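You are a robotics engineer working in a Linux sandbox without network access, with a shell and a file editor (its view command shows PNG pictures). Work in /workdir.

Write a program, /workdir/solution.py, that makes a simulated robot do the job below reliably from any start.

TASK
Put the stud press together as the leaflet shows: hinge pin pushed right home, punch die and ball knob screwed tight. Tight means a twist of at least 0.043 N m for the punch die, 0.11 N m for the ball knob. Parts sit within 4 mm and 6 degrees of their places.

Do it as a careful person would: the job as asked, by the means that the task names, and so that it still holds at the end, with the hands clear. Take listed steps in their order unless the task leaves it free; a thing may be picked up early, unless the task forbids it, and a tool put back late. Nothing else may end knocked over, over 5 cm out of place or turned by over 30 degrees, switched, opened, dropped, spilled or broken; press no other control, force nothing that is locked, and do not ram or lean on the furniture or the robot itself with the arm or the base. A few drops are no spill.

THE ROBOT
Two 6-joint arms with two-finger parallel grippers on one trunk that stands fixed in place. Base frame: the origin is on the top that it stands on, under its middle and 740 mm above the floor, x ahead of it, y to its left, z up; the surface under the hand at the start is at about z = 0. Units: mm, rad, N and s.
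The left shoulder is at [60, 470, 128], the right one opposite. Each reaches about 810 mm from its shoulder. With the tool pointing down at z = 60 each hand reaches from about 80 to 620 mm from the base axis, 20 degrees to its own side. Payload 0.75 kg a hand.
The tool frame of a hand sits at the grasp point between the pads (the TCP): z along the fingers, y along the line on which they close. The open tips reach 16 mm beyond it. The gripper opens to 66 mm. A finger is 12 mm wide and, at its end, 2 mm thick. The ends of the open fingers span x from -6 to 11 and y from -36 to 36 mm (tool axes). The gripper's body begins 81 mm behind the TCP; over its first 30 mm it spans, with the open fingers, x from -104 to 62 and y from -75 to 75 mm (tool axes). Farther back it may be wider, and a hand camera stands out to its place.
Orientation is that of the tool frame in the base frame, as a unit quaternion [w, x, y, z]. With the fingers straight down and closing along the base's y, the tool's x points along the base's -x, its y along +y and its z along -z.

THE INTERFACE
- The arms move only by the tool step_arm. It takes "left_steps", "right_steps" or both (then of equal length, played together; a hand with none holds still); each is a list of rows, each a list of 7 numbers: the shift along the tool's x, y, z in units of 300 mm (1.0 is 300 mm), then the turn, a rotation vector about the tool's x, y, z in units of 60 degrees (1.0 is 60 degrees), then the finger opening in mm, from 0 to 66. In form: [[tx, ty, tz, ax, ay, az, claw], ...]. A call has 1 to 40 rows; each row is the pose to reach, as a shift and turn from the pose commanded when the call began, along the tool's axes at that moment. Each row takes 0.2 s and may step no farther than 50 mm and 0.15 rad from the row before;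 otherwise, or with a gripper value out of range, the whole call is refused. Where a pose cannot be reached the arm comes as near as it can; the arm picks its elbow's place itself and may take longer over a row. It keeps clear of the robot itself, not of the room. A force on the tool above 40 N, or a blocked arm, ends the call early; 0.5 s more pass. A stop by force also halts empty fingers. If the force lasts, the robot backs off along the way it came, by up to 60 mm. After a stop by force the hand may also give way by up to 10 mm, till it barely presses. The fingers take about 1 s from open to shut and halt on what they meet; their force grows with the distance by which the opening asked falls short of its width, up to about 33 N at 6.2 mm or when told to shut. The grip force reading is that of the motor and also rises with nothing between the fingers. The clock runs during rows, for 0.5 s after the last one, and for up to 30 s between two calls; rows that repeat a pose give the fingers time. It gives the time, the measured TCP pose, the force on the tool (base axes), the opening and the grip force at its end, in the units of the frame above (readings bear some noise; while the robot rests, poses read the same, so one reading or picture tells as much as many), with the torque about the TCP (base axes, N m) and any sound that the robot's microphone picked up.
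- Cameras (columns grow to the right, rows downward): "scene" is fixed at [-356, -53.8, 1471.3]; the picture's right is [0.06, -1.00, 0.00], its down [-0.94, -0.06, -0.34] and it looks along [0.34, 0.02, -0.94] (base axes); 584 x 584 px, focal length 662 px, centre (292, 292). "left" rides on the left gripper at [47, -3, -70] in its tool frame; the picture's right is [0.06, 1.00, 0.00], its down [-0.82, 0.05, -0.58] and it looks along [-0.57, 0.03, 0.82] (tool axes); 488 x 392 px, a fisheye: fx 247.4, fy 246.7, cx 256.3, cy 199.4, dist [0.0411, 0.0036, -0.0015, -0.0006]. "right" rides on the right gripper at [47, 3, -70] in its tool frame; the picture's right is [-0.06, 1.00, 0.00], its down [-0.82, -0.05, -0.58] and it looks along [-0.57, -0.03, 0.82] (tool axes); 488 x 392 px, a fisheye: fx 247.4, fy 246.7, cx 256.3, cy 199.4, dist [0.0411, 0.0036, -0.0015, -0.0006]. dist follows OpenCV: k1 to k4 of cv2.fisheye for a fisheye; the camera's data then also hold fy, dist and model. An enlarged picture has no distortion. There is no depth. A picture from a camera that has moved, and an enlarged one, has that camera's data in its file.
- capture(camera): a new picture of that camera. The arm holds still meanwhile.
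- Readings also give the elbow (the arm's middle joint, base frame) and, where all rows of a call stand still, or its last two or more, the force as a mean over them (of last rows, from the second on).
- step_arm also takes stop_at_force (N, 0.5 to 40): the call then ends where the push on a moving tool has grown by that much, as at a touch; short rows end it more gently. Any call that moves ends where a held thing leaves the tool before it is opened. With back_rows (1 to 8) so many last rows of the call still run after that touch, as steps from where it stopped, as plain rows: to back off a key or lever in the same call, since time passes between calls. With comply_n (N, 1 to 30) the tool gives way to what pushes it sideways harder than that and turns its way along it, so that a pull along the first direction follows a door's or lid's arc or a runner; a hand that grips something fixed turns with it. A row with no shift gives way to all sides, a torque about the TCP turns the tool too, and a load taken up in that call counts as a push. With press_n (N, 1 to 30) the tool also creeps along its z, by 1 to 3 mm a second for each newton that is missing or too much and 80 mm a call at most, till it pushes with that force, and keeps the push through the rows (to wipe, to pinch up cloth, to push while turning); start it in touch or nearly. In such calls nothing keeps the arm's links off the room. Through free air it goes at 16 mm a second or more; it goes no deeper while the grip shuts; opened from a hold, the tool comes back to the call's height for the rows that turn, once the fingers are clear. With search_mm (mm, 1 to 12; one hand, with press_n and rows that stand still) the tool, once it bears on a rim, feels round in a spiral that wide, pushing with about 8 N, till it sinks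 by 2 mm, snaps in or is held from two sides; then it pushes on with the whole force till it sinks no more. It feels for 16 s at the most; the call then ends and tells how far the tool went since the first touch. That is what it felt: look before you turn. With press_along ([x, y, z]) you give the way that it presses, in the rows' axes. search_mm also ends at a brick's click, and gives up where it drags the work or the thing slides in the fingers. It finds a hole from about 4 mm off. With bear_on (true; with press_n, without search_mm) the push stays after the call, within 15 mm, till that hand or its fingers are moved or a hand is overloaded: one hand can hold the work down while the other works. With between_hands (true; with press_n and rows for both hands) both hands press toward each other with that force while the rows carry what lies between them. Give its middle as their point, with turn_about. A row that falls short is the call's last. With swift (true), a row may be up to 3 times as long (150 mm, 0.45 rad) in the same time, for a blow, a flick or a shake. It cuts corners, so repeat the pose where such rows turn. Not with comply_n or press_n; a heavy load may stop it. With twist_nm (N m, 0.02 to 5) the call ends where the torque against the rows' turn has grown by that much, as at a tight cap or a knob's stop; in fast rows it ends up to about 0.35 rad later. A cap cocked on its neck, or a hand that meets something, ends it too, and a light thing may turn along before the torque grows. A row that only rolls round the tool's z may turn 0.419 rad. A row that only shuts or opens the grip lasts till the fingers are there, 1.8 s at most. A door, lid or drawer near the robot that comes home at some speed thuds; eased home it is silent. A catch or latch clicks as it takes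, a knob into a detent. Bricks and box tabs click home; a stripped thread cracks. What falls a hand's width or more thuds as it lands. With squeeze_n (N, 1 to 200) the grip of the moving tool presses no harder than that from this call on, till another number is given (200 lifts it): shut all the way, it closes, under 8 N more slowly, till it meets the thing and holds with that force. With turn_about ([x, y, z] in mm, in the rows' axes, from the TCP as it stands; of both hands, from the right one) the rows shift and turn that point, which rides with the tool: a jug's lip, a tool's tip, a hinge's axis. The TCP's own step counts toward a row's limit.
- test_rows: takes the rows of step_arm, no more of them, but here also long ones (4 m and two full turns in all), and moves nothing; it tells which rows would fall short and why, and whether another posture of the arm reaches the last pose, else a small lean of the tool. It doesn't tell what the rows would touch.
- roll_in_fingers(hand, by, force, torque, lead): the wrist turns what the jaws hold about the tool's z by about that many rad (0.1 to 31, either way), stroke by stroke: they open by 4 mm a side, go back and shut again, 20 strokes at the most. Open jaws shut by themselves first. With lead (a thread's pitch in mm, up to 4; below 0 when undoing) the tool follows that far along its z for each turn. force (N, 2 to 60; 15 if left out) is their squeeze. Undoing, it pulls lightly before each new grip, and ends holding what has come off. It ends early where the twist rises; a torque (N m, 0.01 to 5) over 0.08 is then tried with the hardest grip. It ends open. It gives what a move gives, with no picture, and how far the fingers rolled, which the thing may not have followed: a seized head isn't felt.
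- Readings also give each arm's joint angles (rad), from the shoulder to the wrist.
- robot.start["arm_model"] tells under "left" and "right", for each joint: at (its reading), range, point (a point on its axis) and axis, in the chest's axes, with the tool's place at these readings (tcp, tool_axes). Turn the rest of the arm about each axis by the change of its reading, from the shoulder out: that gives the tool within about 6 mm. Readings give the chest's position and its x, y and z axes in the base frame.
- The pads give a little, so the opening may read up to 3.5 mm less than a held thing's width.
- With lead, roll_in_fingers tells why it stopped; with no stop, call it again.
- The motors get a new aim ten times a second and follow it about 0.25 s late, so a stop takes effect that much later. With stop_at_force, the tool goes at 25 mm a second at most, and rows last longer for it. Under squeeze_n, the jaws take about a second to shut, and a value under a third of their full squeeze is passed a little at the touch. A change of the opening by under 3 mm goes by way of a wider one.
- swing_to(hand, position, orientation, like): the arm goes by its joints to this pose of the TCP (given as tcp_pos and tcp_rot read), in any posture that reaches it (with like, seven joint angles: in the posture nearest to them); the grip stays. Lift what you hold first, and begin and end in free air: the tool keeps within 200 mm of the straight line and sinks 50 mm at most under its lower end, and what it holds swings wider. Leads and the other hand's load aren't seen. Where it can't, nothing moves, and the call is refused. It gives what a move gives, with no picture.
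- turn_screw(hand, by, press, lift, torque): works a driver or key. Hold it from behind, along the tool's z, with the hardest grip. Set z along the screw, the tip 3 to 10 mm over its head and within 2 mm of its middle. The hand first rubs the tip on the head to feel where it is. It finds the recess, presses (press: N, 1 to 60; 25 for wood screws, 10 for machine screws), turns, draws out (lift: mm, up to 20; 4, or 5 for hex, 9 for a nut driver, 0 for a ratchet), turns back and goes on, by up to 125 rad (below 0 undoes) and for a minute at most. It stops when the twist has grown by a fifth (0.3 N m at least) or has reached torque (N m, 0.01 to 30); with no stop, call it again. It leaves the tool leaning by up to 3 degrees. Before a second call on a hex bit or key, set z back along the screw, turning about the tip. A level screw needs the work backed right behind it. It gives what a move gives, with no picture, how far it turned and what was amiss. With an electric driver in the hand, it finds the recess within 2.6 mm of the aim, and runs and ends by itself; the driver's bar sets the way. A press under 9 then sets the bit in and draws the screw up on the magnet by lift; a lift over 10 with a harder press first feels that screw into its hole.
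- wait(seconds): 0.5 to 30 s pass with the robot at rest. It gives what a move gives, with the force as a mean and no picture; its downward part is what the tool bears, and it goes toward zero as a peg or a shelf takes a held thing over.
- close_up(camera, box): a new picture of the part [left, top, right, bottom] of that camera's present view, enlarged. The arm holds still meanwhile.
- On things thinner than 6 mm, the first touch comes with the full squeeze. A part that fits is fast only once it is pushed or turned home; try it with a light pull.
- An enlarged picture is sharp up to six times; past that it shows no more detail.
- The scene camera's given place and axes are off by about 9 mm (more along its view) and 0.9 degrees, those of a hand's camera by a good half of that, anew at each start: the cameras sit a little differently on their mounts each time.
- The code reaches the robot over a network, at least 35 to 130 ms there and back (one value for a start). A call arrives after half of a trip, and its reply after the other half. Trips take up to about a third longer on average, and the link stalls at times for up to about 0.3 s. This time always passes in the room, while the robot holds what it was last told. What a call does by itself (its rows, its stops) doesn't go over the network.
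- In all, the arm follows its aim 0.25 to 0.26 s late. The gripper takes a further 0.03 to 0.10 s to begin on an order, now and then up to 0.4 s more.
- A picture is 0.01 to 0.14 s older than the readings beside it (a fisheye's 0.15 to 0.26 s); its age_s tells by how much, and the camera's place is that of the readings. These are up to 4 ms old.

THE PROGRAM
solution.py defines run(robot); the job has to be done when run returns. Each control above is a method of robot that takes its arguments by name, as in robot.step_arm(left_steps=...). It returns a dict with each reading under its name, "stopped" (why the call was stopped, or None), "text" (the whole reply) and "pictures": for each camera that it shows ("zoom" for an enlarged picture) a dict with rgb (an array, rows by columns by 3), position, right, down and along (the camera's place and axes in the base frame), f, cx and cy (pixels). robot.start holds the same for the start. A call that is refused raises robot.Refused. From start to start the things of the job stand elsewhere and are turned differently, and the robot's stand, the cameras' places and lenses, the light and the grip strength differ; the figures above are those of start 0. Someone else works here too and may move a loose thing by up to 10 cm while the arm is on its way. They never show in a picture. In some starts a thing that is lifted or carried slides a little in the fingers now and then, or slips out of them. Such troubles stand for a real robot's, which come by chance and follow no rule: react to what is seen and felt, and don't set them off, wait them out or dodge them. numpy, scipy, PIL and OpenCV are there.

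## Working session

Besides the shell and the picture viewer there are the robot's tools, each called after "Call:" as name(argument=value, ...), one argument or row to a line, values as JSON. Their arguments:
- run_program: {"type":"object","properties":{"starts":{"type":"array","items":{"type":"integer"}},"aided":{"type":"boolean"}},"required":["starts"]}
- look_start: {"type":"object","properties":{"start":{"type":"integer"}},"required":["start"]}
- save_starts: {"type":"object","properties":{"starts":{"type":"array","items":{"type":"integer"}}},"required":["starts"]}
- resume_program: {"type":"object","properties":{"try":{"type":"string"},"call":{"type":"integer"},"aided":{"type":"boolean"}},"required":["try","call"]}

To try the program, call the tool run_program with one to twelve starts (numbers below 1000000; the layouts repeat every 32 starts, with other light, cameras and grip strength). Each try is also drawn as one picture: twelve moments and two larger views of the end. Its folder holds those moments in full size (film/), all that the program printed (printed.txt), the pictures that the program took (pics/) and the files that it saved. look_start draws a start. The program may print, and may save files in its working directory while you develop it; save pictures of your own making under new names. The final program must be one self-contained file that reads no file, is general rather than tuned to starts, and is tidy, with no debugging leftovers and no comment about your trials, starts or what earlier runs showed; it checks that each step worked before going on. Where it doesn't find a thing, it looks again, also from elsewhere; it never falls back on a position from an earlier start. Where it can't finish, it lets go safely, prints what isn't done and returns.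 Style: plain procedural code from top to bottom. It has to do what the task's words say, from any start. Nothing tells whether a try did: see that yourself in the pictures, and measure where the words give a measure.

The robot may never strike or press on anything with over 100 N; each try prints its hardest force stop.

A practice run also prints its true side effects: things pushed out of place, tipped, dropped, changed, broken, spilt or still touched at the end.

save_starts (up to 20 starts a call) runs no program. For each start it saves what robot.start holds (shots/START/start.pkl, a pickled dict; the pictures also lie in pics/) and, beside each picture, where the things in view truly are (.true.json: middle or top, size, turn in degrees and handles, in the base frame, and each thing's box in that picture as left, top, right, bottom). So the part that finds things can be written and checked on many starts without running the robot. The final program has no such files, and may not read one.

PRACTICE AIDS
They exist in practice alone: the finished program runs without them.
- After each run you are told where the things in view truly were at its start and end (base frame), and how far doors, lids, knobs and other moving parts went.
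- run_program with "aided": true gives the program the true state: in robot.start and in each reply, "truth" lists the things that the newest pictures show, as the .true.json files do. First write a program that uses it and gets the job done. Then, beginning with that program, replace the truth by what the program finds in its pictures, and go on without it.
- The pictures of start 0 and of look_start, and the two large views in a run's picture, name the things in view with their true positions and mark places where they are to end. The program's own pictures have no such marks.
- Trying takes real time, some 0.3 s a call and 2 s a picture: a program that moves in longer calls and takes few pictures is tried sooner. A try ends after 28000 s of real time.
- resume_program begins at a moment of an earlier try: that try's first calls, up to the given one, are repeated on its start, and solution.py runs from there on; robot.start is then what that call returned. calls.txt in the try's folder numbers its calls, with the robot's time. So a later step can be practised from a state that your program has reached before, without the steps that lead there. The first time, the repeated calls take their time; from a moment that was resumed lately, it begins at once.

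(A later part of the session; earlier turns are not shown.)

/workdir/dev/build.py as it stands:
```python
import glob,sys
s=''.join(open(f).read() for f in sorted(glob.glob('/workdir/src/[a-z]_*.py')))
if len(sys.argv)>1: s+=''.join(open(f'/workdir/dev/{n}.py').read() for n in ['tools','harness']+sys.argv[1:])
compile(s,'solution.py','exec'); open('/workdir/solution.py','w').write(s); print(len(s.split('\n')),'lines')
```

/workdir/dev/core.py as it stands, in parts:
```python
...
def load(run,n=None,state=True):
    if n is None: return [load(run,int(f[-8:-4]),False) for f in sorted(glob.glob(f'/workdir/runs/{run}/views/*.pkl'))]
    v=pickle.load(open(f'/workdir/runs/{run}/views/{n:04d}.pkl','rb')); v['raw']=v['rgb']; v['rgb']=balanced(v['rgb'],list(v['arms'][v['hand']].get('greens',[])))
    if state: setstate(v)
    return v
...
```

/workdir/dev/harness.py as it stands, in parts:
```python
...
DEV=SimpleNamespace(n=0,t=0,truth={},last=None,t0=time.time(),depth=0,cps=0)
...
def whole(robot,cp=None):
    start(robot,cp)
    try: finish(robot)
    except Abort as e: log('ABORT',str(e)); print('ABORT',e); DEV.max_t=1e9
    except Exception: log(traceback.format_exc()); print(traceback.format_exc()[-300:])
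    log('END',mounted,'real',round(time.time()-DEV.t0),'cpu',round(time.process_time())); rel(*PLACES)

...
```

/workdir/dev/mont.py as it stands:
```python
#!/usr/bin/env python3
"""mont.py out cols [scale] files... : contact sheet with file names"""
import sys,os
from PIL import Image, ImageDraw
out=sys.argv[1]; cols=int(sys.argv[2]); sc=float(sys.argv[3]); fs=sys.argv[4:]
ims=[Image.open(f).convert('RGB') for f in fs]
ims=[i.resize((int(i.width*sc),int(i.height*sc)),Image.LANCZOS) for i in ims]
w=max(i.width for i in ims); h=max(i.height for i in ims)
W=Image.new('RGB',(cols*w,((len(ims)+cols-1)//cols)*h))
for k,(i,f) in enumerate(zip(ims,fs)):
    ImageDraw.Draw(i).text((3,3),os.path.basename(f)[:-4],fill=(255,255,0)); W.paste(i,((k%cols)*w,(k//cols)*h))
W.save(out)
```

Call:
run_program(
  starts=[321,323,324,328,330,332,335,336,338,340,345,347],
  aided=false,
)

```text
start 321: the program ran to its end; ended at 1449 s after 617 calls; force stops 0; side effects: none; picture: runs/058_start321/film.png
truly, at the start (base frame, mm): stud press frame middle [184.0, -27.0, 105.0], turned -87.0 degrees; cup die middle [180.0, 288.0, 46.0], turned -85.0 degrees; return spring middle [187.0, 219.0, 61.0], turned -85.0 degrees; ram middle [39.0, 261.0, 48.0], turned 15.0 degrees; press lever middle [194.0, -217.0, 23.0], turned -72.0 degrees; hinge pin middle [194.0, 58.0, 7.0], turned -98.0 degrees; punch die middle [103.0, 302.0, 21.0], turned -75.0 degrees; ball knob middle [-14.0, -104.0, 16.0], turned 12.0 degrees; stud press leaflet middle [462.0, 24.0, 133.0], turned -89.0 degrees; die tray middle [198.0, 255.0, 29.0], turned -85.0 degrees; lever tray middle [183.0, -211.0, 9.0], turned -90.0 degrees
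truly, at the end (base frame, mm): stud press frame middle [200.0, -3.0, 105.0], turned 41.0 degrees; cup die middle [223.0, -29.0, 35.0], turned 85.0 degrees; return spring middle [223.0, -30.0, 165.0], turned 136.0 degrees; ram middle [223.0, -29.0, 140.0], turned 129.0 degrees; press lever middle [251.0, -61.0, 229.0], turned 41.0 degrees; hinge pin middle [192.0, 14.0, 199.0], turned 131.0 degrees; punch die middle [223.0, -29.0, 85.0], turned 127.0 degrees; ball knob middle [321.0, -142.0, 265.0], turned -46.0 degrees; die tray middle [198.0, 255.0, 29.0], turned -85.0 degrees; lever tray middle [183.0, -211.0, 9.0], turned -90.0 degrees; stud press leaflet middle [462.0, 24.0, 133.0], turned -89.0 degrees
Setback: the spring does not sit right
The stud press is put together.

start 323: the program ran to its end; ended at 1393 s after 572 calls; force stops 0; side effects: none; picture: runs/058_start323/film.png
truly, at the start (base frame, mm): stud press frame middle [227.0, -16.0, 105.0], turned -93.0 degrees; cup die middle [144.0, 261.0, 46.0], turned -93.0 degrees; return spring middle [141.0, 191.0, 61.0], turned -93.0 degrees; ram middle [89.0, 139.0, 48.0], turned -67.0 degrees; press lever middle [190.0, -204.0, 23.0], turned -67.0 degrees; hinge pin middle [255.0, 87.0, 7.0], turned 120.0 degrees; punch die middle [98.0, 192.0, 21.0], turned 105.0 degrees; ball knob middle [-17.0, -257.0, 16.0], turned 74.0 degrees; stud press leaflet middle [451.0, -32.0, 133.0], turned -89.0 degrees; die tray middle [157.0, 225.0, 29.0], turned -93.0 degrees; lever tray middle [179.0, -198.0, 9.0], turned -85.0 degrees
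truly, at the end (base frame, mm): stud press frame middle [173.0, 11.0, 105.0], turned 40.0 degrees; cup die middle [196.0, -16.0, 35.0], turned -100.0 degrees; return spring middle [195.0, -16.0, 165.0], turned -5.0 degrees; ram middle [196.0, -16.0, 140.0], turned -12.0 degrees; press lever middle [223.0, -48.0, 229.0], turned 40.0 degrees; hinge pin middle [166.0, 28.0, 199.0], turned 130.0 degrees; punch die middle [196.0, -16.0, 85.0], turned -34.0 degrees; ball knob middle [291.0, -130.0, 265.0], turned 120.0 degrees; die tray middle [158.0, 226.0, 29.0], turned -93.0 degrees; lever tray middle [179.0, -198.0, 9.0], turned -85.0 degrees; stud press leaflet middle [451.0, -32.0, 133.0], turned -89.0 degrees
The stud press is put together.

start 324: the program ran to its end; ended at 1669 s after 834 calls; force stops 0; side effects: none; picture: runs/058_start324/film.png
truly, at the start (base frame, mm): stud press frame middle [178.0, -10.0, 105.0], turned 110.0 degrees; cup die middle [150.0, 245.0, 46.0], turned -90.0 degrees; return spring middle [150.0, 175.0, 61.0], turned -90.0 degrees; ram middle [-3.0, 139.0, 48.0], turned 59.0 degrees; press lever middle [200.0, -251.0, 23.0], turned -70.0 degrees; hinge pin middle [197.0, 91.0, 7.0], turned -116.0 degrees; punch die middle [152.0, 321.0, 15.0], turned 99.0 degrees; ball knob middle [23.0, -80.0, 16.0], turned -112.0 degrees; stud press leaflet middle [461.0, 14.0, 133.0], turned -92.0 degrees; lever tray middle [188.0, -245.0, 9.0], turned -87.0 degrees; die tray middle [165.0, 210.0, 29.0], turned -90.0 degrees
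truly, at the end (base frame, mm): stud press frame middle [162.0, -25.0, 105.0], turned 39.0 degrees; cup die middle [184.0, -52.0, 35.0], turned 112.0 degrees; return spring middle [183.0, -52.0, 165.0], turned 68.0 degrees; ram middle [184.0, -52.0, 140.0], turned -80.0 degrees; press lever middle [211.0, -85.0, 229.0], turned 39.0 degrees; hinge pin middle [155.0, -8.0, 199.0], turned 129.0 degrees; punch die middle [184.0, -52.0, 85.0], turned -133.0 degrees; ball knob middle [278.0, -167.0, 265.0], turned 49.0 degrees; lever tray middle [188.0, -245.0, 9.0], turned -87.0 degrees; die tray middle [163.0, 211.0, 29.0], turned -90.0 degrees; stud press leaflet middle [461.0, 14.0, 133.0], turned -92.0 degrees
Setback: the ram does not go in
Setback: the spring has left its place
The stud press is put together.

start 328: the program ran to its end; ended at 1450 s after 644 calls; force stops 0; side effects: none; picture: runs/058_start328/film.png
truly, at the start (base frame, mm): stud press frame middle [215.0, 7.0, 105.0], turned -96.0 degrees; cup die middle [148.0, 245.0, 46.0], turned -89.0 degrees; return spring middle [149.0, 175.0, 61.0], turned -89.0 degrees; ram middle [128.0, 120.0, 48.0], turned -81.0 degrees; press lever middle [162.0, -271.0, 23.0], turned -59.0 degrees; hinge pin middle [186.0, 143.0, 13.0], turned 86.0 degrees; punch die middle [180.0, 405.0, 15.0], turned -123.0 degrees; ball knob middle [13.0, -102.0, 16.0], turned -113.0 degrees; stud press leaflet middle [447.0, -21.0, 133.0], turned -90.0 degrees; die tray middle [164.0, 210.0, 29.0], turned -89.0 degrees; lever tray middle [150.0, -267.0, 9.0], turned -77.0 degrees
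truly, at the end (base frame, mm): stud press frame middle [176.0, 2.0, 105.0], turned 42.0 degrees; cup die middle [200.0, -24.0, 35.0], turned -60.0 degrees; return spring middle [200.0, -25.0, 165.0], turned 99.0 degrees; ram middle [199.0, -24.0, 140.0], turned -35.0 degrees; press lever middle [227.0, -55.0, 229.0], turned 42.0 degrees; hinge pin middle [168.0, 19.0, 199.0], turned 132.0 degrees; punch die middle [199.0, -24.0, 85.0], turned 40.0 degrees; ball knob middle [299.0, -135.0, 265.0], turned -162.0 degrees; die tray middle [164.0, 212.0, 29.0], turned -89.0 degrees; lever tray middle [150.0, -267.0, 9.0], turned -77.0 degrees; stud press leaflet middle [447.0, -21.0, 133.0], turned -90.0 degrees
Setback: the spring does not sit right
The stud press is put together.

start 330: the program ran to its end; ended at 1685 s after 747 calls; force stops 8, the hardest at 47 N; side effects: none; picture: runs/058_start330/film.png
truly, at the start (base frame, mm): stud press frame middle [180.0, 8.0, 105.0], turned -156.0 degrees; cup die middle [150.0, 245.0, 46.0], turned -90.0 degrees; return spring middle [150.0, 175.0, 61.0], turned -90.0 degrees; ram middle [43.0, 155.0, 48.0], turned 154.0 degrees; press lever middle [194.0, -249.0, 23.0], turned -67.0 degrees; hinge pin middle [318.0, 197.0, 7.0], turned 129.0 degrees; punch die middle [53.0, 305.0, 15.0], turned 31.0 degrees; ball knob middle [-10.0, -86.0, 16.0], turned 72.0 degrees; stud press leaflet middle [447.0, 7.0, 133.0], turned -89.0 degrees; die tray middle [165.0, 210.0, 29.0], turned -90.0 degrees; lever tray middle [183.0, -244.0, 9.0], turned -84.0 degrees
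truly, at the end (base frame, mm): stud press frame middle [194.0, -9.0, 105.0], turned 41.0 degrees; cup die middle [217.0, -36.0, 35.0], turned -73.0 degrees; return spring middle [216.0, -36.0, 165.0], turned 77.0 degrees; ram middle [217.0, -36.0, 140.0], turned 58.0 degrees; press lever middle [244.0, -68.0, 229.0], turned 41.0 degrees; hinge pin middle [186.0, 8.0, 199.0], turned 131.0 degrees; punch die middle [217.0, -36.0, 85.0], turned 102.0 degrees; ball knob middle [314.0, -148.0, 265.0], turned -20.0 degrees; lever tray middle [183.0, -244.0, 9.0], turned -84.0 degrees; die tray middle [167.0, 210.0, 29.0], turned -90.0 degrees; stud press leaflet middle [449.0, 7.0, 133.0], turned -90.0 degrees
Setback: the fingers missed the cup
Setback: the pin slipped out of the left hand
The stud press is put together.

start 332: the program ran to its end; ended at 1499 s after 657 calls; force stops 0; side effects: none; picture: runs/058_start332/film.png
truly, at the start (base frame, mm): stud press frame middle [230.0, 49.0, 105.0], turned 88.0 degrees; cup die middle [159.0, 269.0, 46.0], turned -92.0 degrees; return spring middle [156.0, 199.0, 61.0], turned -92.0 degrees; ram middle [2.0, 270.0, 48.0], turned -70.0 degrees; press lever middle [191.0, -204.0, 23.0], turned -67.0 degrees; hinge pin middle [202.0, 157.0, 16.0], turned -75.0 degrees; punch die middle [7.0, 183.0, 15.0], turned 9.0 degrees; ball knob middle [-15.0, -192.0, 16.0], turned 115.0 degrees; stud press leaflet middle [460.0, 14.0, 133.0], turned -89.0 degrees; die tray middle [172.0, 233.0, 29.0], turned -92.0 degrees; lever tray middle [179.0, -198.0, 9.0], turned -85.0 degrees
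truly, at the end (base frame, mm): stud press frame middle [191.0, 29.0, 105.0], turned 42.0 degrees; cup die middle [214.0, 3.0, 35.0], turned -100.0 degrees; return spring middle [213.0, 2.0, 165.0], turned -12.0 degrees; ram middle [214.0, 3.0, 140.0], turned -19.0 degrees; press lever middle [243.0, -28.0, 229.0], turned 43.0 degrees; hinge pin middle [182.0, 45.0, 199.0], turned 132.0 degrees; punch die middle [214.0, 3.0, 85.0], turned 57.0 degrees; ball knob middle [315.0, -107.0, 265.0], turned -162.0 degrees; die tray middle [173.0, 238.0, 29.0], turned -93.0 degrees; lever tray middle [179.0, -198.0, 9.0], turned -85.0 degrees; stud press leaflet middle [460.0, 14.0, 133.0], turned -89.0 degrees
The stud press is put together.

start 335: the program ran to its end; ended at 1394 s after 611 calls; force stops 0; side effects: none; picture: runs/058_start335/film.png
truly, at the start (base frame, mm): stud press frame middle [218.0, 15.0, 105.0], turned -15.0 degrees; cup die middle [150.0, 245.0, 46.0], turned -90.0 degrees; return spring middle [150.0, 175.0, 61.0], turned -90.0 degrees; ram middle [216.0, 298.0, 48.0], turned -73.0 degrees; press lever middle [165.0, -240.0, 23.0], turned -70.0 degrees; hinge pin middle [284.0, 225.0, 13.0], turned 97.0 degrees; punch die middle [105.0, 178.0, 21.0], turned 31.0 degrees; ball knob middle [90.0, -19.0, 16.0], turned -90.0 degrees; stud press leaflet middle [447.0, -96.0, 133.0], turned -94.0 degrees; die tray middle [165.0, 210.0, 29.0], turned -90.0 degrees; lever tray middle [153.0, -234.0, 9.0], turned -88.0 degrees
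truly, at the end (base frame, mm): stud press frame middle [202.0, 2.0, 105.0], turned 35.0 degrees; cup die middle [222.0, -27.0, 35.0], turned 92.0 degrees; return spring middle [222.0, -27.0, 165.0], turned -40.0 degrees; ram middle [222.0, -26.0, 140.0], turned -168.0 degrees; press lever middle [247.0, -60.0, 229.0], turned 35.0 degrees; hinge pin middle [196.0, 20.0, 199.0], turned 125.0 degrees; punch die middle [222.0, -26.0, 85.0], turned -7.0 degrees; ball knob middle [308.0, -148.0, 265.0], turned -172.0 degrees; die tray middle [165.0, 210.0, 29.0], turned -90.0 degrees; lever tray middle [153.0, -234.0, 9.0], turned -88.0 degrees; stud press leaflet middle [447.0, -96.0, 133.0], turned -94.0 degrees
The stud press is put together.

start 336: the program ran to its end; ended at 1421 s after 604 calls; force stops 0; side effects: none; picture: runs/058_start336/film.png
truly, at the start (base frame, mm): stud press frame middle [161.0, 30.0, 105.0], turned 90.0 degrees; cup die middle [142.0, 299.0, 46.0], turned -88.0 degrees; return spring middle [144.0, 229.0, 61.0], turned -88.0 degrees; ram middle [214.0, 450.0, 11.0], turned 63.0 degrees; press lever middle [150.0, -186.0, 23.0], turned -71.0 degrees; hinge pin middle [325.0, 188.0, 7.0], turned -176.0 degrees; punch die middle [72.0, 134.0, 15.0], turned 98.0 degrees; ball knob middle [38.0, -126.0, 22.0], turned -89.0 degrees; die tray middle [158.0, 265.0, 29.0], turned -88.0 degrees; stud press leaflet middle [452.0, 16.0, 133.0], turned -88.0 degrees
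truly, at the end (base frame, mm): stud press frame middle [160.0, 25.0, 105.0], turned 41.0 degrees; cup die middle [183.0, -1.0, 35.0], turned -116.0 degrees; return spring middle [183.0, -2.0, 165.0], turned 12.0 degrees; ram middle [183.0, -1.0, 140.0], turned -70.0 degrees; press lever middle [211.0, -33.0, 229.0], turned 41.0 degrees; hinge pin middle [152.0, 42.0, 199.0], turned 131.0 degrees; punch die middle [183.0, -1.0, 85.0], turned 14.0 degrees; ball knob middle [281.0, -113.0, 265.0], turned 22.0 degrees; die tray middle [159.0, 268.0, 29.0], turned -89.0 degrees; lever tray middle [139.0, -180.0, 9.0], turned -89.0 degrees; stud press leaflet middle [452.0, 16.0, 133.0], turned -88.0 degrees
The stud press is put together.

start 338: the program ran to its end; ended at 1441 s after 634 calls; force stops 0; side effects: none; picture: runs/058_start338/film.png
truly, at the start (base frame, mm): stud press frame middle [219.0, 56.0, 105.0], turned -90.0 degrees; cup die middle [145.0, 308.0, 46.0], turned -96.0 degrees; return spring middle [138.0, 239.0, 61.0], turned -96.0 degrees; ram middle [71.0, 348.0, 54.0], turned 18.0 degrees; press lever middle [184.0, -159.0, 23.0], turned -74.0 degrees; hinge pin middle [281.0, 263.0, 7.0], turned -10.0 degrees; punch die middle [108.0, 154.0, 15.0], turned -28.0 degrees; ball knob middle [3.0, -95.0, 16.0], turned -71.0 degrees; stud press leaflet middle [448.0, 86.0, 133.0], turned -89.0 degrees; die tray middle [157.0, 272.0, 29.0], turned -96.0 degrees
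truly, at the end (base frame, mm): stud press frame middle [169.0, 15.0, 105.0], turned 39.0 degrees; cup die middle [191.0, -12.0, 35.0], turned -111.0 degrees; return spring middle [191.0, -13.0, 165.0], turned 20.0 degrees; ram middle [191.0, -13.0, 140.0], turned 177.0 degrees; press lever middle [218.0, -44.0, 229.0], turned 40.0 degrees; hinge pin middle [162.0, 32.0, 199.0], turned 129.0 degrees; punch die middle [191.0, -12.0, 85.0], turned -70.0 degrees; ball knob middle [286.0, -126.0, 265.0], turned 69.0 degrees; die tray middle [157.0, 276.0, 29.0], turned -96.0 degrees; lever tray middle [185.0, -179.0, 9.0], turned -91.0 degrees; stud press leaflet middle [448.0, 86.0, 133.0], turned -89.0 degrees
The stud press is put together.

start 340: the program ran to its end; ended at 1326 s after 591 calls; force stops 0; side effects: none; picture: runs/058_start340/film.png
truly, at the start (base frame, mm): stud press frame middle [230.0, -9.0, 105.0], turned -106.0 degrees; cup die middle [150.0, 245.0, 46.0], turned -90.0 degrees; return spring middle [150.0, 175.0, 61.0], turned -90.0 degrees; ram middle [175.0, 400.0, 48.0], turned 117.0 degrees; press lever middle [173.0, -245.0, 23.0], turned -76.0 degrees; hinge pin middle [273.0, 179.0, 15.0], turned -108.0 degrees; punch die middle [19.0, 123.0, 15.0], turned -138.0 degrees; ball knob middle [-18.0, -203.0, 16.0], turned 11.0 degrees; stud press leaflet middle [450.0, -17.0, 133.0], turned -90.0 degrees; die tray middle [165.0, 210.0, 29.0], turned -90.0 degrees; lever tray middle [162.0, -238.0, 9.0], turned -93.0 degrees
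truly, at the end (base frame, mm): stud press frame middle [180.0, 2.0, 105.0], turned 40.0 degrees; cup die middle [202.0, -25.0, 35.0], turned -72.0 degrees; return spring middle [203.0, -25.0, 165.0], turned 93.0 degrees; ram middle [202.0, -25.0, 140.0], turned -166.0 degrees; press lever middle [229.0, -58.0, 229.0], turned 39.0 degrees; hinge pin middle [173.0, 19.0, 199.0], turned -50.0 degrees; punch die middle [202.0, -25.0, 85.0], turned 90.0 degrees; ball knob middle [297.0, -140.0, 265.0], turned 48.0 degrees; die tray middle [166.0, 212.0, 29.0], turned -91.0 degrees; lever tray middle [162.0, -238.0, 9.0], turned -93.0 degrees; stud press leaflet middle [450.0, -17.0, 133.0], turned -90.0 degrees
The stud press is put together.

start 345: the program ran to its end; ended at 1356 s after 596 calls; force stops 0; side effects: none; picture: runs/058_start345/film.png
truly, at the start (base frame, mm): stud press frame middle [212.0, 2.0, 105.0], turned -78.0 degrees; cup die middle [113.0, 251.0, 46.0], turned -94.0 degrees; return spring middle [108.0, 181.0, 61.0], turned -94.0 degrees; ram middle [195.0, 392.0, 48.0], turned -67.0 degrees; press lever middle [195.0, -216.0, 23.0], turned -75.0 degrees; hinge pin middle [312.0, 185.0, 7.0], turned 15.0 degrees; punch die middle [81.0, 258.0, 21.0], turned 58.0 degrees; ball knob middle [-7.0, -153.0, 16.0], turned -43.0 degrees; stud press leaflet middle [462.0, 58.0, 133.0], turned -85.0 degrees; lever tray middle [184.0, -208.0, 9.0], turned -93.0 degrees; die tray middle [126.0, 215.0, 29.0], turned -94.0 degrees
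truly, at the end (base frame, mm): stud press frame middle [175.0, 6.0, 105.0], turned 40.0 degrees; cup die middle [197.0, -21.0, 35.0], turned -67.0 degrees; return spring middle [197.0, -21.0, 165.0], turned 20.0 degrees; ram middle [198.0, -21.0, 140.0], turned 4.0 degrees; press lever middle [224.0, -54.0, 229.0], turned 40.0 degrees; hinge pin middle [167.0, 22.0, 199.0], turned 130.0 degrees; punch die middle [197.0, -21.0, 85.0], turned -33.0 degrees; ball knob middle [292.0, -136.0, 265.0], turned 24.0 degrees; die tray middle [126.0, 215.0, 29.0], turned -94.0 degrees; lever tray middle [184.0, -208.0, 9.0], turned -93.0 degrees; stud press leaflet middle [462.0, 58.0, 133.0], turned -85.0 degrees
The stud press is put together.

start 347: the program ran to its end; ended at 1523 s after 697 calls; force stops 0; side effects: none; picture: runs/058_start347/film.png
truly, at the start (base frame, mm): stud press frame middle [215.0, 8.0, 105.0], turned -87.0 degrees; cup die middle [147.0, 244.0, 46.0], turned -89.0 degrees; return spring middle [149.0, 174.0, 61.0], turned -89.0 degrees; ram middle [292.0, 203.0, 48.0], turned -71.0 degrees; press lever middle [182.0, -260.0, 23.0], turned -82.0 degrees; hinge pin middle [274.0, 115.0, 7.0], turned 126.0 degrees; punch die middle [99.0, 141.0, 21.0], turned -64.0 degrees; ball knob middle [112.0, -88.0, 16.0], turned -171.0 degrees; stud press leaflet middle [443.0, 98.0, 133.0], turned -91.0 degrees; die tray middle [163.0, 209.0, 29.0], turned -89.0 degrees; lever tray middle [172.0, -252.0, 9.0], turned -100.0 degrees
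truly, at the end (base frame, mm): stud press frame middle [169.0, 8.0, 105.0], turned 38.0 degrees; cup die middle [191.0, -20.0, 35.0], turned 114.0 degrees; return spring middle [192.0, -21.0, 165.0], turned 62.0 degrees; ram middle [191.0, -20.0, 140.0], turned 161.0 degrees; press lever middle [217.0, -53.0, 229.0], turned 39.0 degrees; hinge pin middle [162.0, 25.0, 199.0], turned 128.0 degrees; punch die middle [191.0, -20.0, 85.0], turned 67.0 degrees; ball knob middle [284.0, -136.0, 265.0], turned 50.0 degrees; lever tray middle [172.0, -252.0, 9.0], turned -100.0 degrees; die tray middle [161.0, 211.0, 29.0], turned -88.0 degrees; stud press leaflet middle [443.0, 98.0, 133.0], turned -91.0 degrees
Setback: the ram slipped out of the left hand
The stud press is put together.
```

```bash
cd /workdir; cat /tmp/chk.py; head -c 600 /tmp/d55.txt; echo; ls runs/058_start330 | head; grep -n -i "force\|block" runs/058_start330/calls.txt | cut -c1-260 | head -20; head -5 runs/058_start330/calls.txt | cut -c1-200; grep -n -i "thud\|crack" runs/058_start*/calls.txt | cut -c1-200 | head -20
```

```text
import numpy as np,sys
# start: frame x,y,yaw ; cup ; spring ; ram ; punch ; lever(x,y,z,yaw) ; pin ; knob
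D=eval(open(sys.argv[1]).read())
for s,(f,*parts) in D.items():
    a=np.radians(f[2]-90); F=np.array([np.cos(a),np.sin(a)]); L=np.array([-F[1],F[0]]); o=np.array(f[:2])+35*F
    print(s,' '.join(f"{n}({(np.array(p[:2])-o)@F:.1f},{(np.array(p[:2])-o)@L:.1f},{p[2]})" for n,p in zip('cup spr ram pun lev pin knob'.split(),parts)))
{28:[(193,9,40),(215,-18,35),(215,-18,165),(215,-18,140),(215,-17,85),(241,-50,229),(185,26,199),(310,-132,265)],
29:[(214,22,37),(235,-6,35),(236,-7,165),(235,-6,140),(235,-6,85),(260,-40,229),(207,39,199),(324,-125,265)],
30:[(189,-4,40),(212,-31,35),(212,-31,165),(212,-31,140),(212,-31,85),(239,-63,229),(182,13,199),(308,-145,266)],
31:[(172,8,41),(195,-19,35),(195,-19,165),(195,-19,140),(195,-18,85),(223,-50,229),(164,25,199),(294,-129,265)],
224:[(186,25,44),(210,1,35),(212,1,165),(211,0,140),(211,0,85),(241,-29,229),(177,42,199),(316,-104,265)],
225:[(211,2,41),(234,-24,35),(235,-24,165)
calls.txt
film
film.png
pics
printed.txt
solution.py
1 3.0 s step_arm
2 6.5 s step_arm
3 6.5 s capture
4 15.0 s step_arm
5 15.1 s capture
```

View /workdir/runs/058_start330/film.png

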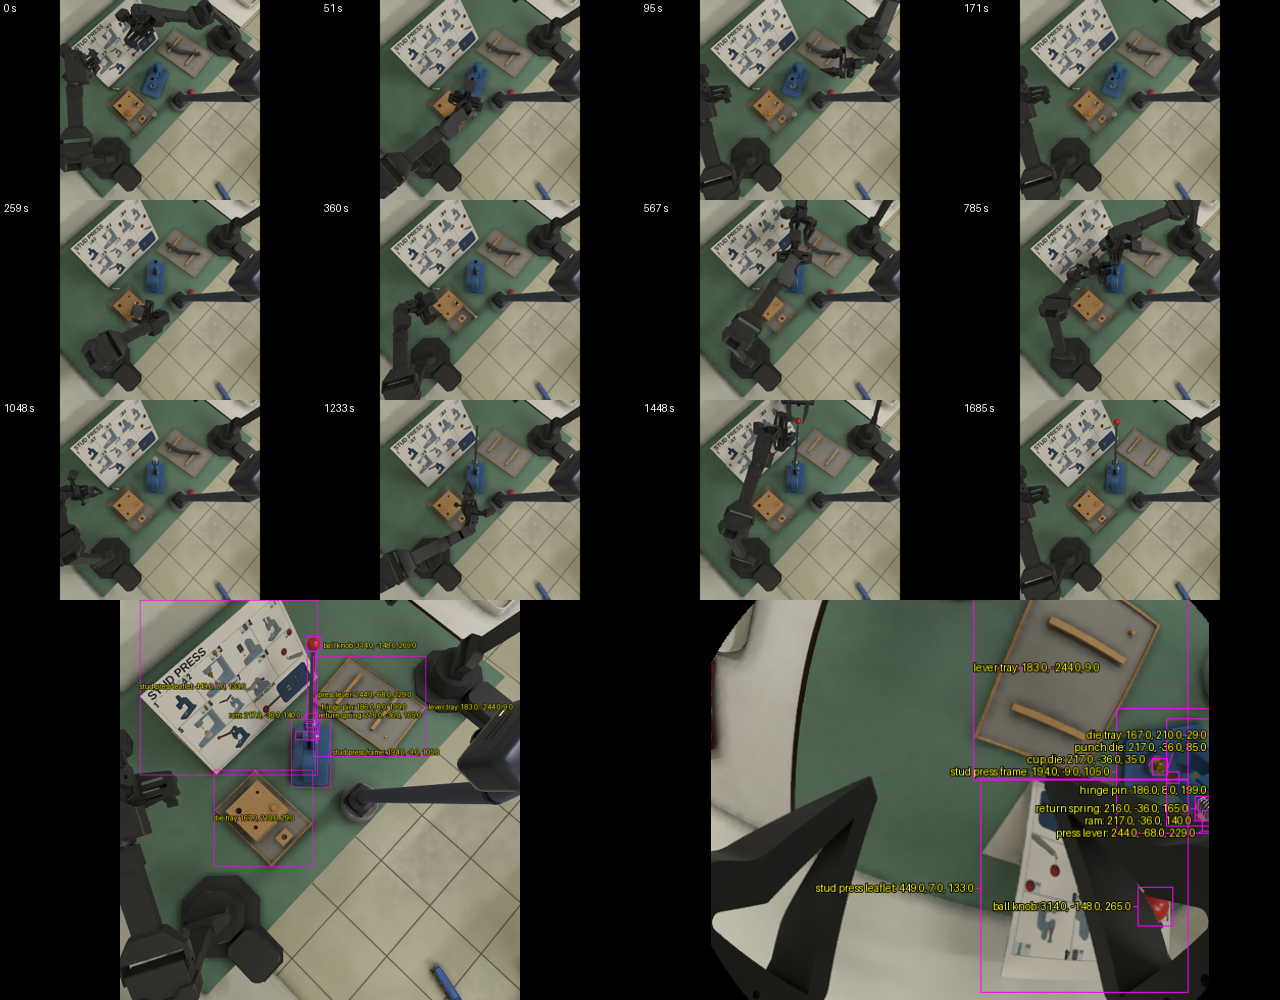

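```bash
cd /workdir && cat > /tmp/d58.txt <<'E'
{321:[(200,-3,41),(223,-29,35),(223,-30,165),(223,-29,140),(223,-29,85),(251,-61,229),(192,14,199),(321,-142,265)],
323:[(173,11,40),(196,-16,35),(195,-16,165),(196,-16,140),(196,-16,85),(223,-48,229),(166,28,199),(291,-130,265)],
324:[(162,-25,39),(184,-52,35),(183,-52,165),(184,-52,140),(184,-52,85),(211,-85,229),(155,-8,199),(278,-167,265)],
328:[(176,2,42),(200,-24,35),(200,-25,165),(199,-24,140),(199,-24,85),(227,-55,229),(168,19,199),(299,-135,265)],
330:[(194,-9,41),(217,-36,35),(216,-36,165),(217,-36,140),(217,-36,85),(244,-68,229),(186,8,199),(314,-148,265)],
332:[(191,29,42),(214,3,35),(213,2,165),(214,3,140),(214,3,85),(243,-28,229),(182,45,199),(315,-107,265)],
335:[(202,2,35),(222,-27,35),(222,-27,165),(222,-26,140),(222,-26,85),(247,-60,229),(196,20,199),(308,-148,265)],
336:[(160,25,41),(183,-1,35),(183,-2,165),(183,-1,140),(183,-1,85),(211,-33,229),(152,42,199),(281,-113,265)],
338:[(169,15,39),(191,-12,35),(191,-13,165),(191,-13,140),(191,-12,85),(218,-44,229),(162,32,199),(286,-126,265)],
340:[(180,2,40),(202,-25,35),(203,-25,165),(202,-25,140),(202,-25,85),(229,-58,229),(173,19,199),(297,-140,265)],
345:[(175,6,40),(197,-21,35),(197,-21,165),(198,-21,140),(197,-21,85),(224,-54,229),(167,22,199),(292,-136,265)],
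347:[(169,8,38),(191,-20,35),(192,-21,165),(191,-20,140),(191,-20,85),(217,-53,229),(162,25,199),(284,-136,265)]}
E
python3 /tmp/chk.py /tmp/d58.txt; ls runs/058_start330/pics | grep png | tr '\n' ' ' | cut -c1-1500; echo; awk '$2>235 && $2<420' runs/058_start330/calls.txt | awk '{printf "%s:%s%s ",$1,$2,substr($4,1,2)}'; ls runs/058_start330/film
```

```text
321 cup(-0.3,0.3,35) spr(0.5,-0.4,165) ram(-0.3,0.3,140) pun(-0.3,0.3,85) lev(42.2,0.4,229) pin(-53.1,5.1,199) knob(149.3,0.1,265)
323 cup(0.5,0.3,35) spr(-0.2,-0.5,165) ram(0.5,0.3,140) pun(0.5,0.3,85) lev(42.3,0.4,229) pin(-52.5,5.6,199) knob(148.9,-0.2,265)
324 cup(-0.2,0.1,35) spr(-0.8,-0.7,165) ram(-0.2,0.1,140) pun(-0.2,0.1,85) lev(42.5,0.3,229) pin(-52.6,5.3,199) knob(148.4,0.8,265)
328 cup(0.4,0.4,35) spr(1.1,-0.2,165) ram(-0.3,-0.3,140) pun(-0.3,-0.3,85) lev(41.5,-0.2,229) pin(-53.0,5.4,199) knob(149.1,-0.3,265)
330 cup(0.5,-0.4,35) spr(-0.2,-1.1,165) ram(0.5,-0.4,140) pun(0.5,-0.4,85) lev(42.3,-1.0,229) pin(-53.1,5.1,199) knob(148.6,-0.6,265)
332 cup(-0.3,-0.3,35) spr(-0.2,-1.7,165) ram(-0.3,-0.3,140) pun(-0.3,-0.3,85) lev(42.2,0.5,229) pin(-52.9,4.0,199) knob(149.0,1.1,265)
335 cup(0.2,-0.3,35) spr(0.2,-0.3,165) ram(-0.6,0.3,140) pun(-0.6,0.3,85) lev(41.6,1.3,229) pin(-53.2,5.4,199) knob(148.7,0.8,265)
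336 cup(-0.3,0.3,35) spr(0.5,-0.4,165) ram(-0.3,0.3,140) pun(-0.3,0.3,85) lev(42.2,0.4,229) pin(-53.1,5.1,199) knob(148.5,0.8,265)
338 cup(-0.2,0.1,35) spr(0.6,-0.5,165) ram(0.6,-0.5,140) pun(-0.2,0.1,85) lev(41.7,1.0,229) pin(-52.6,5.3,199) knob(148.2,2.2,265)
340 cup(-0.2,-0.5,35) spr(0.5,0.3,165) ram(-0.2,-0.5,140) pun(-0.2,-0.5,85) lev(42.5,-1.0,229) pin(-52.5,5.6,199) knob(149.0,-1.6,265)
345 cup(-0.2,-0.5,35) spr(-0.2,-0.5,165) ram(0.5,0.3,140) pun(-0.2,-0.5,85) lev(42.5,-1.0,229) pin(-52.4,4.2,199) knob(149.0,-1.6,265)
347 cup(0.6,0.1,35) spr(2.0,0.3,165) ram(0.6,0.1,140) pun(0.6,0.1,85) lev(42.6,0.3,229) pin(-52.7,5.0,199) knob(149.3,2.0,265)
000_left.png 000_right.png 000_scene.png 004_left.png 007_left.png 009_left.png 012_left.png 017_left.png 019_left.png 022_left.png 026_right.png 029_right.png 033_right.png 036_right.png 039_right.png 042_right.png 046_left.png 050_zoom.png 053_zoom.png 055_zoom.png 059_zoom.png 062_zoom.png 064_zoom.png 077_left.png 090_left.png 093_right.png 097_left.png 100_zoom.png 102_zoom.png 105_zoom.png 122_left.png 124_right.png 127_left.png 131_zoom.png 133_zoom.png 135_zoom.png 143_zoom.png 144_zoom.png 159_zoom.png 161_zoom.png 164_zoom.png 166_zoom.png 168_zoom.png 179_zoom.png 180_zoom.png 189_zoom.png 191_zoom.png 193_zoom.png 195_zoom.png 197_zoom.png 200_zoom.png 202_zoom.png 204_zoom.png 206_zoom.png 209_zoom.png 211_zoom.png 215_zoom.png 229_zoom.png 231_zoom.png 234_zoom.png 243_zoom.png 244_zoom.png 250_zoom.png 251_zoom.png 262_zoom.png 263_zoom.png 271_zoom.png 272_zoom.png 290_zoom.png 292_zoom.png 294_zoom.png 296_zoom.png 299_zoom.png 314_zoom.png 324_zoom.png 326_zoom.png 328_zoom.png 341_zoom.png 345_zoom.png 346_zoom.png 353_zoom.png 359_zoom.png 428_left.png 430_zoom.png 432_zoom.png 435_zoom.png 437_zoom.png 440_zoom.png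 442_zoom.png 446_zoom.png 457_zoom.png 459_zoom.png 471_zoom.png 491_left.png 494_zoom.png 496_zoom.png 500_zoom.png 502_zoom.png 504_zoom.png 506_zoom.png 508_zoom.png 510_zoom.png 513_zoom.png 516_zoom.png 526_zoom.png 528_zoom.png 534_zoom.png 543_zoom.png 550_zoom.png 556_zoom.png 563_zoom.png 566_zoom.png 571_zoom.png 577_zoom.png 587_zoom

72:237.6st 73:240.7st 74:240.8ca 75:243.7st 76:246.3st 77:246.4cl 78:249.7st 79:249.8cl 80:258.6st 81:258.7cl 82:260.4st 83:262.4st 84:264.4st 85:266.4st 86:268.6st 87:270.5st 88:272.5st 89:274.6st 90:276.0st 91:277.6st 92:279.4st 93:280.6st 94:285.2st 95:287.9st 96:287.9ca 97:293.0st 98:293.1ca 99:296.5st 100:301.3st 101:301.4ca 102:305.7st 103:308.4st 104:308.4cl 105:311.7st 106:311.8cl 107:320.0st 108:320.0cl 109:321.6st 110:322.7st 111:323.9st 112:325.9st 113:330.2st 114:333.8st 115:333.8cl 116:333.9cl 117:335.9st 118:336.9st 119:338.0st 120:339.0st 121:340.0st 122:341.6st 123:342.9st 124:343.9st 125:344.8st 126:346.2st 127:347.8st 128:350.9st 129:352.7st 130:352.8cl 131:356.4st 132:356.5cl 133:359.6st 134:359.7cl 135:363.0st 136:363.1cl 137:368.9st 138:369.0cl 139:370.5st 140:371.6st 141:372.5st 142:373.5st 143:374.7st 144:376.7st 145:385.6st 146:386.8st 147:390.9st 148:391.0cl 149:391.1cl 150:393.5st 151:394.7st 152:395.7st 153:397.0st 154:398.8st 155:402.2st 156:406.8st 157:406.8cl 158:413.4st 159:413.4cl 160:418.1st 161:418.2cl 00_0s.png
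01_51s.png
02_95s.png
03_171s.png
04_259s.png
05_360s.png
06_567s.png
07_785s.png
08_1048s.png
09_1233s.png
10_1448s.png
11_1685s.png
```

```bash
cd /workdir && P=runs/058_start330/pics; python3 - <<'E'
import json,glob
for n in ['097_left','100_zoom','102_zoom','105_zoom','122_left','127_left','131_zoom','133_zoom','135_zoom']:
    try: d=json.load(open(f'/workdir/runs/058_start330/pics/{n}.json')); print(n,{k:d[k] for k in d if k in('position','along','t')})
    except Exception as e: print(n,e)
E
python3 dev/mont.py /tmp/m.png 4 0.75 $P/100_zoom.png $P/102_zoom.png $P/105_zoom.png $P/127_left.png $P/131_zoom.png $P/135_zoom.png runs/058_start330/film/04_259s.png runs/058_start330/film/05_360s.png
```

```text
097_left {'position': [261.8, 122.7, 337.1], 'along': [-0.1805, -0.5341, -0.8259]}
100_zoom {'position': [185.6, 247.9, 251.6], 'along': [-0.0806, -0.2378, -0.968]}
102_zoom {'position': [183.6, 364.7, 175.8], 'along': [0.1246, -0.8228, -0.5545]}
105_zoom {'position': [40.1, 191.4, 99.8], 'along': [0.7771, 0.6106, -0.1526]}
122_left {'position': [170.3, 227.8, 325.2], 'along': [0.0862, -0.8234, -0.561]}
127_left {'position': [235.8, 230.6, 197.9], 'along': [0.0679, -0.9238, -0.3768]}
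131_zoom {'position': [175.1, 266.5, 246.8], 'along': [0.0108, -0.3286, -0.9444]}
133_zoom {'position': [262.5, 333.5, 166.2], 'along': [-0.3477, -0.6482, -0.6774]}
135_zoom {'position': [276.6, 281.4, 106.8], 'along': [-0.9147, -0.4037, -0.0208]}
```

View /tmp/m.png

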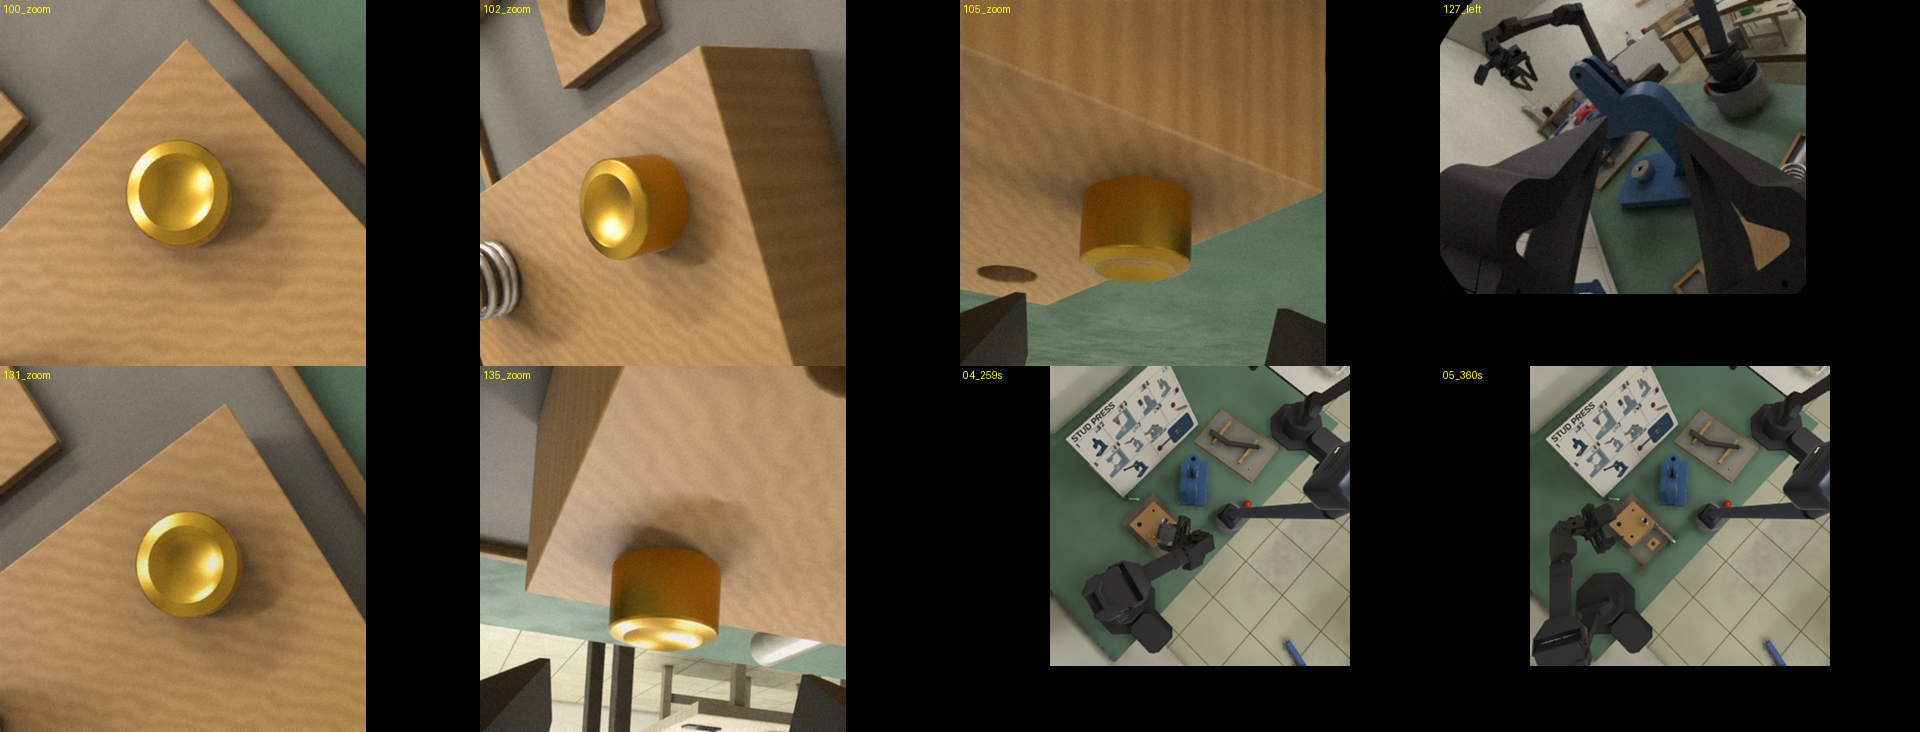

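```bash
cd /workdir; cat > dev/short.py <<'E'
DEV.max_t=300
def run(robot): whole(robot)
E
grep -n "def whole" -A22 dev/harness.py | head -40; python3 dev/build.py short; awk '/>> fit_spring/{p=1} /CHECKPOINT spring/{p=0} p' runs/057_start282/log.txt | cut -c1-210 | head -70
```

```text
141:def whole(robot,cp=None):
142-    start(robot,cp)
143-    try: finish(robot)
144-    except Abort as e: log('ABORT',str(e)); print('ABORT',e); DEV.max_t=1e9
145-    except Exception: log(traceback.format_exc()); print(traceback.format_exc()[-300:])
146-    log('END',mounted,'real',round(time.time()-DEV.t0),'cpu',round(time.process_time())); rel(*PLACES)
147-
148-def sway_(): return (inv(world['frame'])@place_of('knob'))[:3,3].round(1).tolist()
149-traced('anchors_for',lambda r,n,v:(n,r[1],sway_() if n in('knob',) else ''))
150-_swing=swing_straight
151-def swing_straight(h):
152-    log('swing from',sway_(),tr('knob'),'tcp',apply(inv(world['frame']),tool_pose(h)[:3,3])); _swing(h); link.robot.capture(camera='scene'); log('swung',tr('knob'),'tcp',apply(inv(world['frame']),tool_pose(h)[:3,3]))
153-traced('lever_sway',lambda r,h:(r,sway_(),tr('knob')))
154-traced('probe',lambda r,h,*a:(r,held(h)))
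3119 lines
[164 414s] >> fit_spring
[164 414s]  choose_grasp ['spring', 0.78, [0.0, 36, 'tool z', [-0.2, 0.5, -0.9]]]
[164 414s]  >> take left spring
[166 417s]        fit spring [166] 0.74 moved [0.3, -1.4, 1.7, 0.0, -0.1, 0.4]
[175 427s]  take [22.1, 32.9]
[176 429s]  >> bring left 18
[180 441s]       fit frame [179] 0.62 moved [0.1, -0.5, -0.2, 0.0, 0.1, -0.1]
[180 441s]       fit frame [180] 0.49 moved [0.5, -1.9, -0.3, 0.1, 0.2, 0.2]
[180 441s]  anchors_for ['spring', [0.15, 0.15], '']
[180 441s]       fit spring [179, 180] 0.64 moved [-0.5, 2.5, -4.1, 0.1, 0.2, 0.1]
[180 441s]       fit spring [179, 180] 0.64 moved [-1.3, 4.3, -2.8, 3.3, 2.8, -0.0]
[180 441s]  gauge spring aside 1.2 gap 17.0 tilt 0.5 lag [-1.   0.7 -3.1] fingers 22.1
[185 448s]  hover spring aside 1.9 gap 6.0 tilt 0.3 lag [-0.3  1.5 -0.1] fingers 22.1
[186 449s]  >> let_go left
[189 453s]  >> locate spring
[194 463s]        fit frame [192] 0.65 moved [-0.1, 0.2, 1.5, -0.1, 0.3, -0.0]
[194 463s]        fit frame [194] 0.64 moved [1.7, -0.4, 1.8, -0.1, 0.1, -0.1]
[194 463s]   anchors_for ['spring', [0.15, 0.15], '']
[194 463s]        fit spring [192, 194] 0.7 moved [1.3, -4.3, -0.4, -0.6, 0.1, 0.0]
[194 463s]   inspect ['spring', True, [[206.5, -34.8, 164.3], 'z', [0.0, 0.01, 1.0], 'aside 4.5 gap -0.4 tilt 0.7', 'TRUE [199.0, -40.0, 165.0] in frame [4.3, -2.3, 165.0] yaw 107.0 tilt 0']]
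[194 463s]  >> locate spring
[198 470s]        fit frame [196] 0.68 moved [1.1, -0.3, 1.7, -0.1, 0.1, -0.2]
[198 470s]        fit frame [198] 0.63 moved [0.5, 1.3, 0.9, 0.1, 0.1, 0.1]
[198 470s]   anchors_for ['spring', [0.15, 0.15], '']
[198 470s]        fit spring [196, 198] 0.61 moved [1.4, -4.2, 0.1, 0.0, 0.1, -0.2]
[198 470s]   inspect ['spring', True, [[206.6, -34.9, 164.8], 'z', [0.0, -0.0, 1.0], 'aside 4.4 gap 0.1 tilt 0.1', 'TRUE [199.0, -40.0, 165.0] in frame [4.3, -2.3, 165.0] yaw 107.0 tilt 0']]
[198 470s]  !!! SETBACK the spring does not sit right whole>fit_spring>confirm>_sb
[198 470s] >> clear_hands
[203 480s] search_frame [True, 0.81, [174.5, 5.8], -50.27]
[203 480s] >> locate spring
[207 486s]       fit frame [205] 0.6 moved [1.2, 0.9, 0.8, -0.1, -0.2, 0.2]
[207 486s]       fit frame [207] 0.7 moved [1.7, 1.0, 1.5, -0.0, -0.1, -0.0]
[207 486s]  anchors_for ['spring', [0.15, 0.15], '']
[207 486s]       fit spring [205, 207] 0.63 moved [1.8, -3.9, -1.0, 1.6, -1.2, 0.0]
[207 486s]  inspect ['spring', True, [[206.6, -35.4, 163.7], 'z', [-0.02, -0.03, 1.0], 'aside 4.3 gap -1.0 tilt 2.0', 'TRUE [199.0, -40.0, 165.0] in frame [4.3, -2.3, 165.0] yaw 107.0 tilt 0']]
[207 486s] >> fit_spring
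[207 486s]  choose_grasp ['spring', 1.34, [0.0, 36, 'tool z', [0.3, -0.4, -0.9]]]
[207 486s]  >> take left spring
[209 496s]        fit spring [209] 0.6 moved [-0.7, 0.6, 2.0, -0.1, -0.1, -0.6]
[213 500s]  take [22.1, 32.7]
[214 502s]  >> bring left 18
[218 512s]       fit frame [217] 0.66 moved [1.7, 0.6, 1.3, -0.1, 0.0, -0.0]
[218 512s]       fit frame [218] 0.63 moved [0.0, -0.4, -0.8, 0.1, 0.1, -0.0]
[218 512s]  anchors_for ['spring', [0.15, 0.15], '']
[218 512s]       fit spring [217, 218] 0.64 moved [-1.3, 0.1, 1.7, -0.2, 0.3, -0.0]
[218 512s]       fit spring [217, 218] 0.59 moved [-1.4, -0.4, 1.4, -1.5, 1.1, -0.3]
[218 512s]  gauge spring aside 1.1 gap 23.6 tilt 0.6 lag [ 0.  -0.3 -3.9] fingers 22.1
[221 517s]  hover spring aside 0.3 gap 7.2 tilt 0.4 lag [-0.  -0.3 -1.2] fingers 22.1
[222 518s]  >> let_go left
[225 522s]  >> locate spring
[230 532s]        fit frame [228] 0.81 moved [1.1, 0.6, 2.0, -0.1, 0.1, -0.0]
[230 532s]        fit frame [230] 0.57 moved [0.4, 1.7, 0.8, -0.0, -0.1, 0.2]
[230 532s]   anchors_for ['spring', [0.15, 0.15], '']
[230 532s]        fit spring [228, 230] 0.72 moved [0.2, -1.2, 0.6, -1.2, 0.1, -0.3]
[230 532s]   inspect ['spring', True, [[205.4, -32.0, 165.3], 'z', [0.0, 0.02, 1.0], 'aside 1.2 gap 0.6 tilt 1.2', 'TRUE [198.0, -37.0, 165.0] in frame [1.4, -1.2, 165.0] yaw 17.0 tilt 0']]
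```

Call:
run_program(
  starts=[330],
  aided=true,
)

```text
start 330: the program ran to its end; ended at 301 s after 106 calls; force stops 0; side effects: press frame is still touched; press lower die is still touched; press lower die does not stay where it was left; picture: runs/059_start330/film.png
truly, at the start (base frame, mm): stud press frame middle [180.0, 8.0, 105.0], turned -156.0 degrees; cup die middle [150.0, 245.0, 46.0], turned -90.0 degrees; return spring middle [150.0, 175.0, 61.0], turned -90.0 degrees; ram middle [43.0, 155.0, 48.0], turned 154.0 degrees; press lever middle [194.0, -249.0, 23.0], turned -67.0 degrees; hinge pin middle [318.0, 197.0, 7.0], turned 129.0 degrees; punch die middle [53.0, 305.0, 15.0], turned 31.0 degrees; ball knob middle [-10.0, -86.0, 16.0], turned 72.0 degrees; stud press leaflet middle [447.0, 7.0, 133.0], turned -89.0 degrees; die tray middle [165.0, 210.0, 29.0], turned -90.0 degrees; lever tray middle [183.0, -244.0, 9.0], turned -84.0 degrees
truly, at the end (base frame, mm): stud press frame middle [171.0, 3.0, 105.0], turned 44.0 degrees; cup die middle [195.0, -23.0, 62.0], turned 86.0 degrees; return spring middle [150.0, 176.0, 61.0], turned -90.0 degrees; ram middle [43.0, 155.0, 48.0], turned 154.0 degrees; press lever middle [194.0, -249.0, 23.0], turned -67.0 degrees; hinge pin middle [318.0, 197.0, 7.0], turned 129.0 degrees; punch die middle [53.0, 305.0, 15.0], turned 31.0 degrees; ball knob middle [-10.0, -86.0, 16.0], turned 72.0 degrees; stud press leaflet middle [447.0, 7.0, 133.0], turned -89.0 degrees; lever tray middle [183.0, -244.0, 9.0], turned -84.0 degrees; die tray middle [165.0, 211.0, 29.0], turned -90.0 degrees
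ABORT out of time
```

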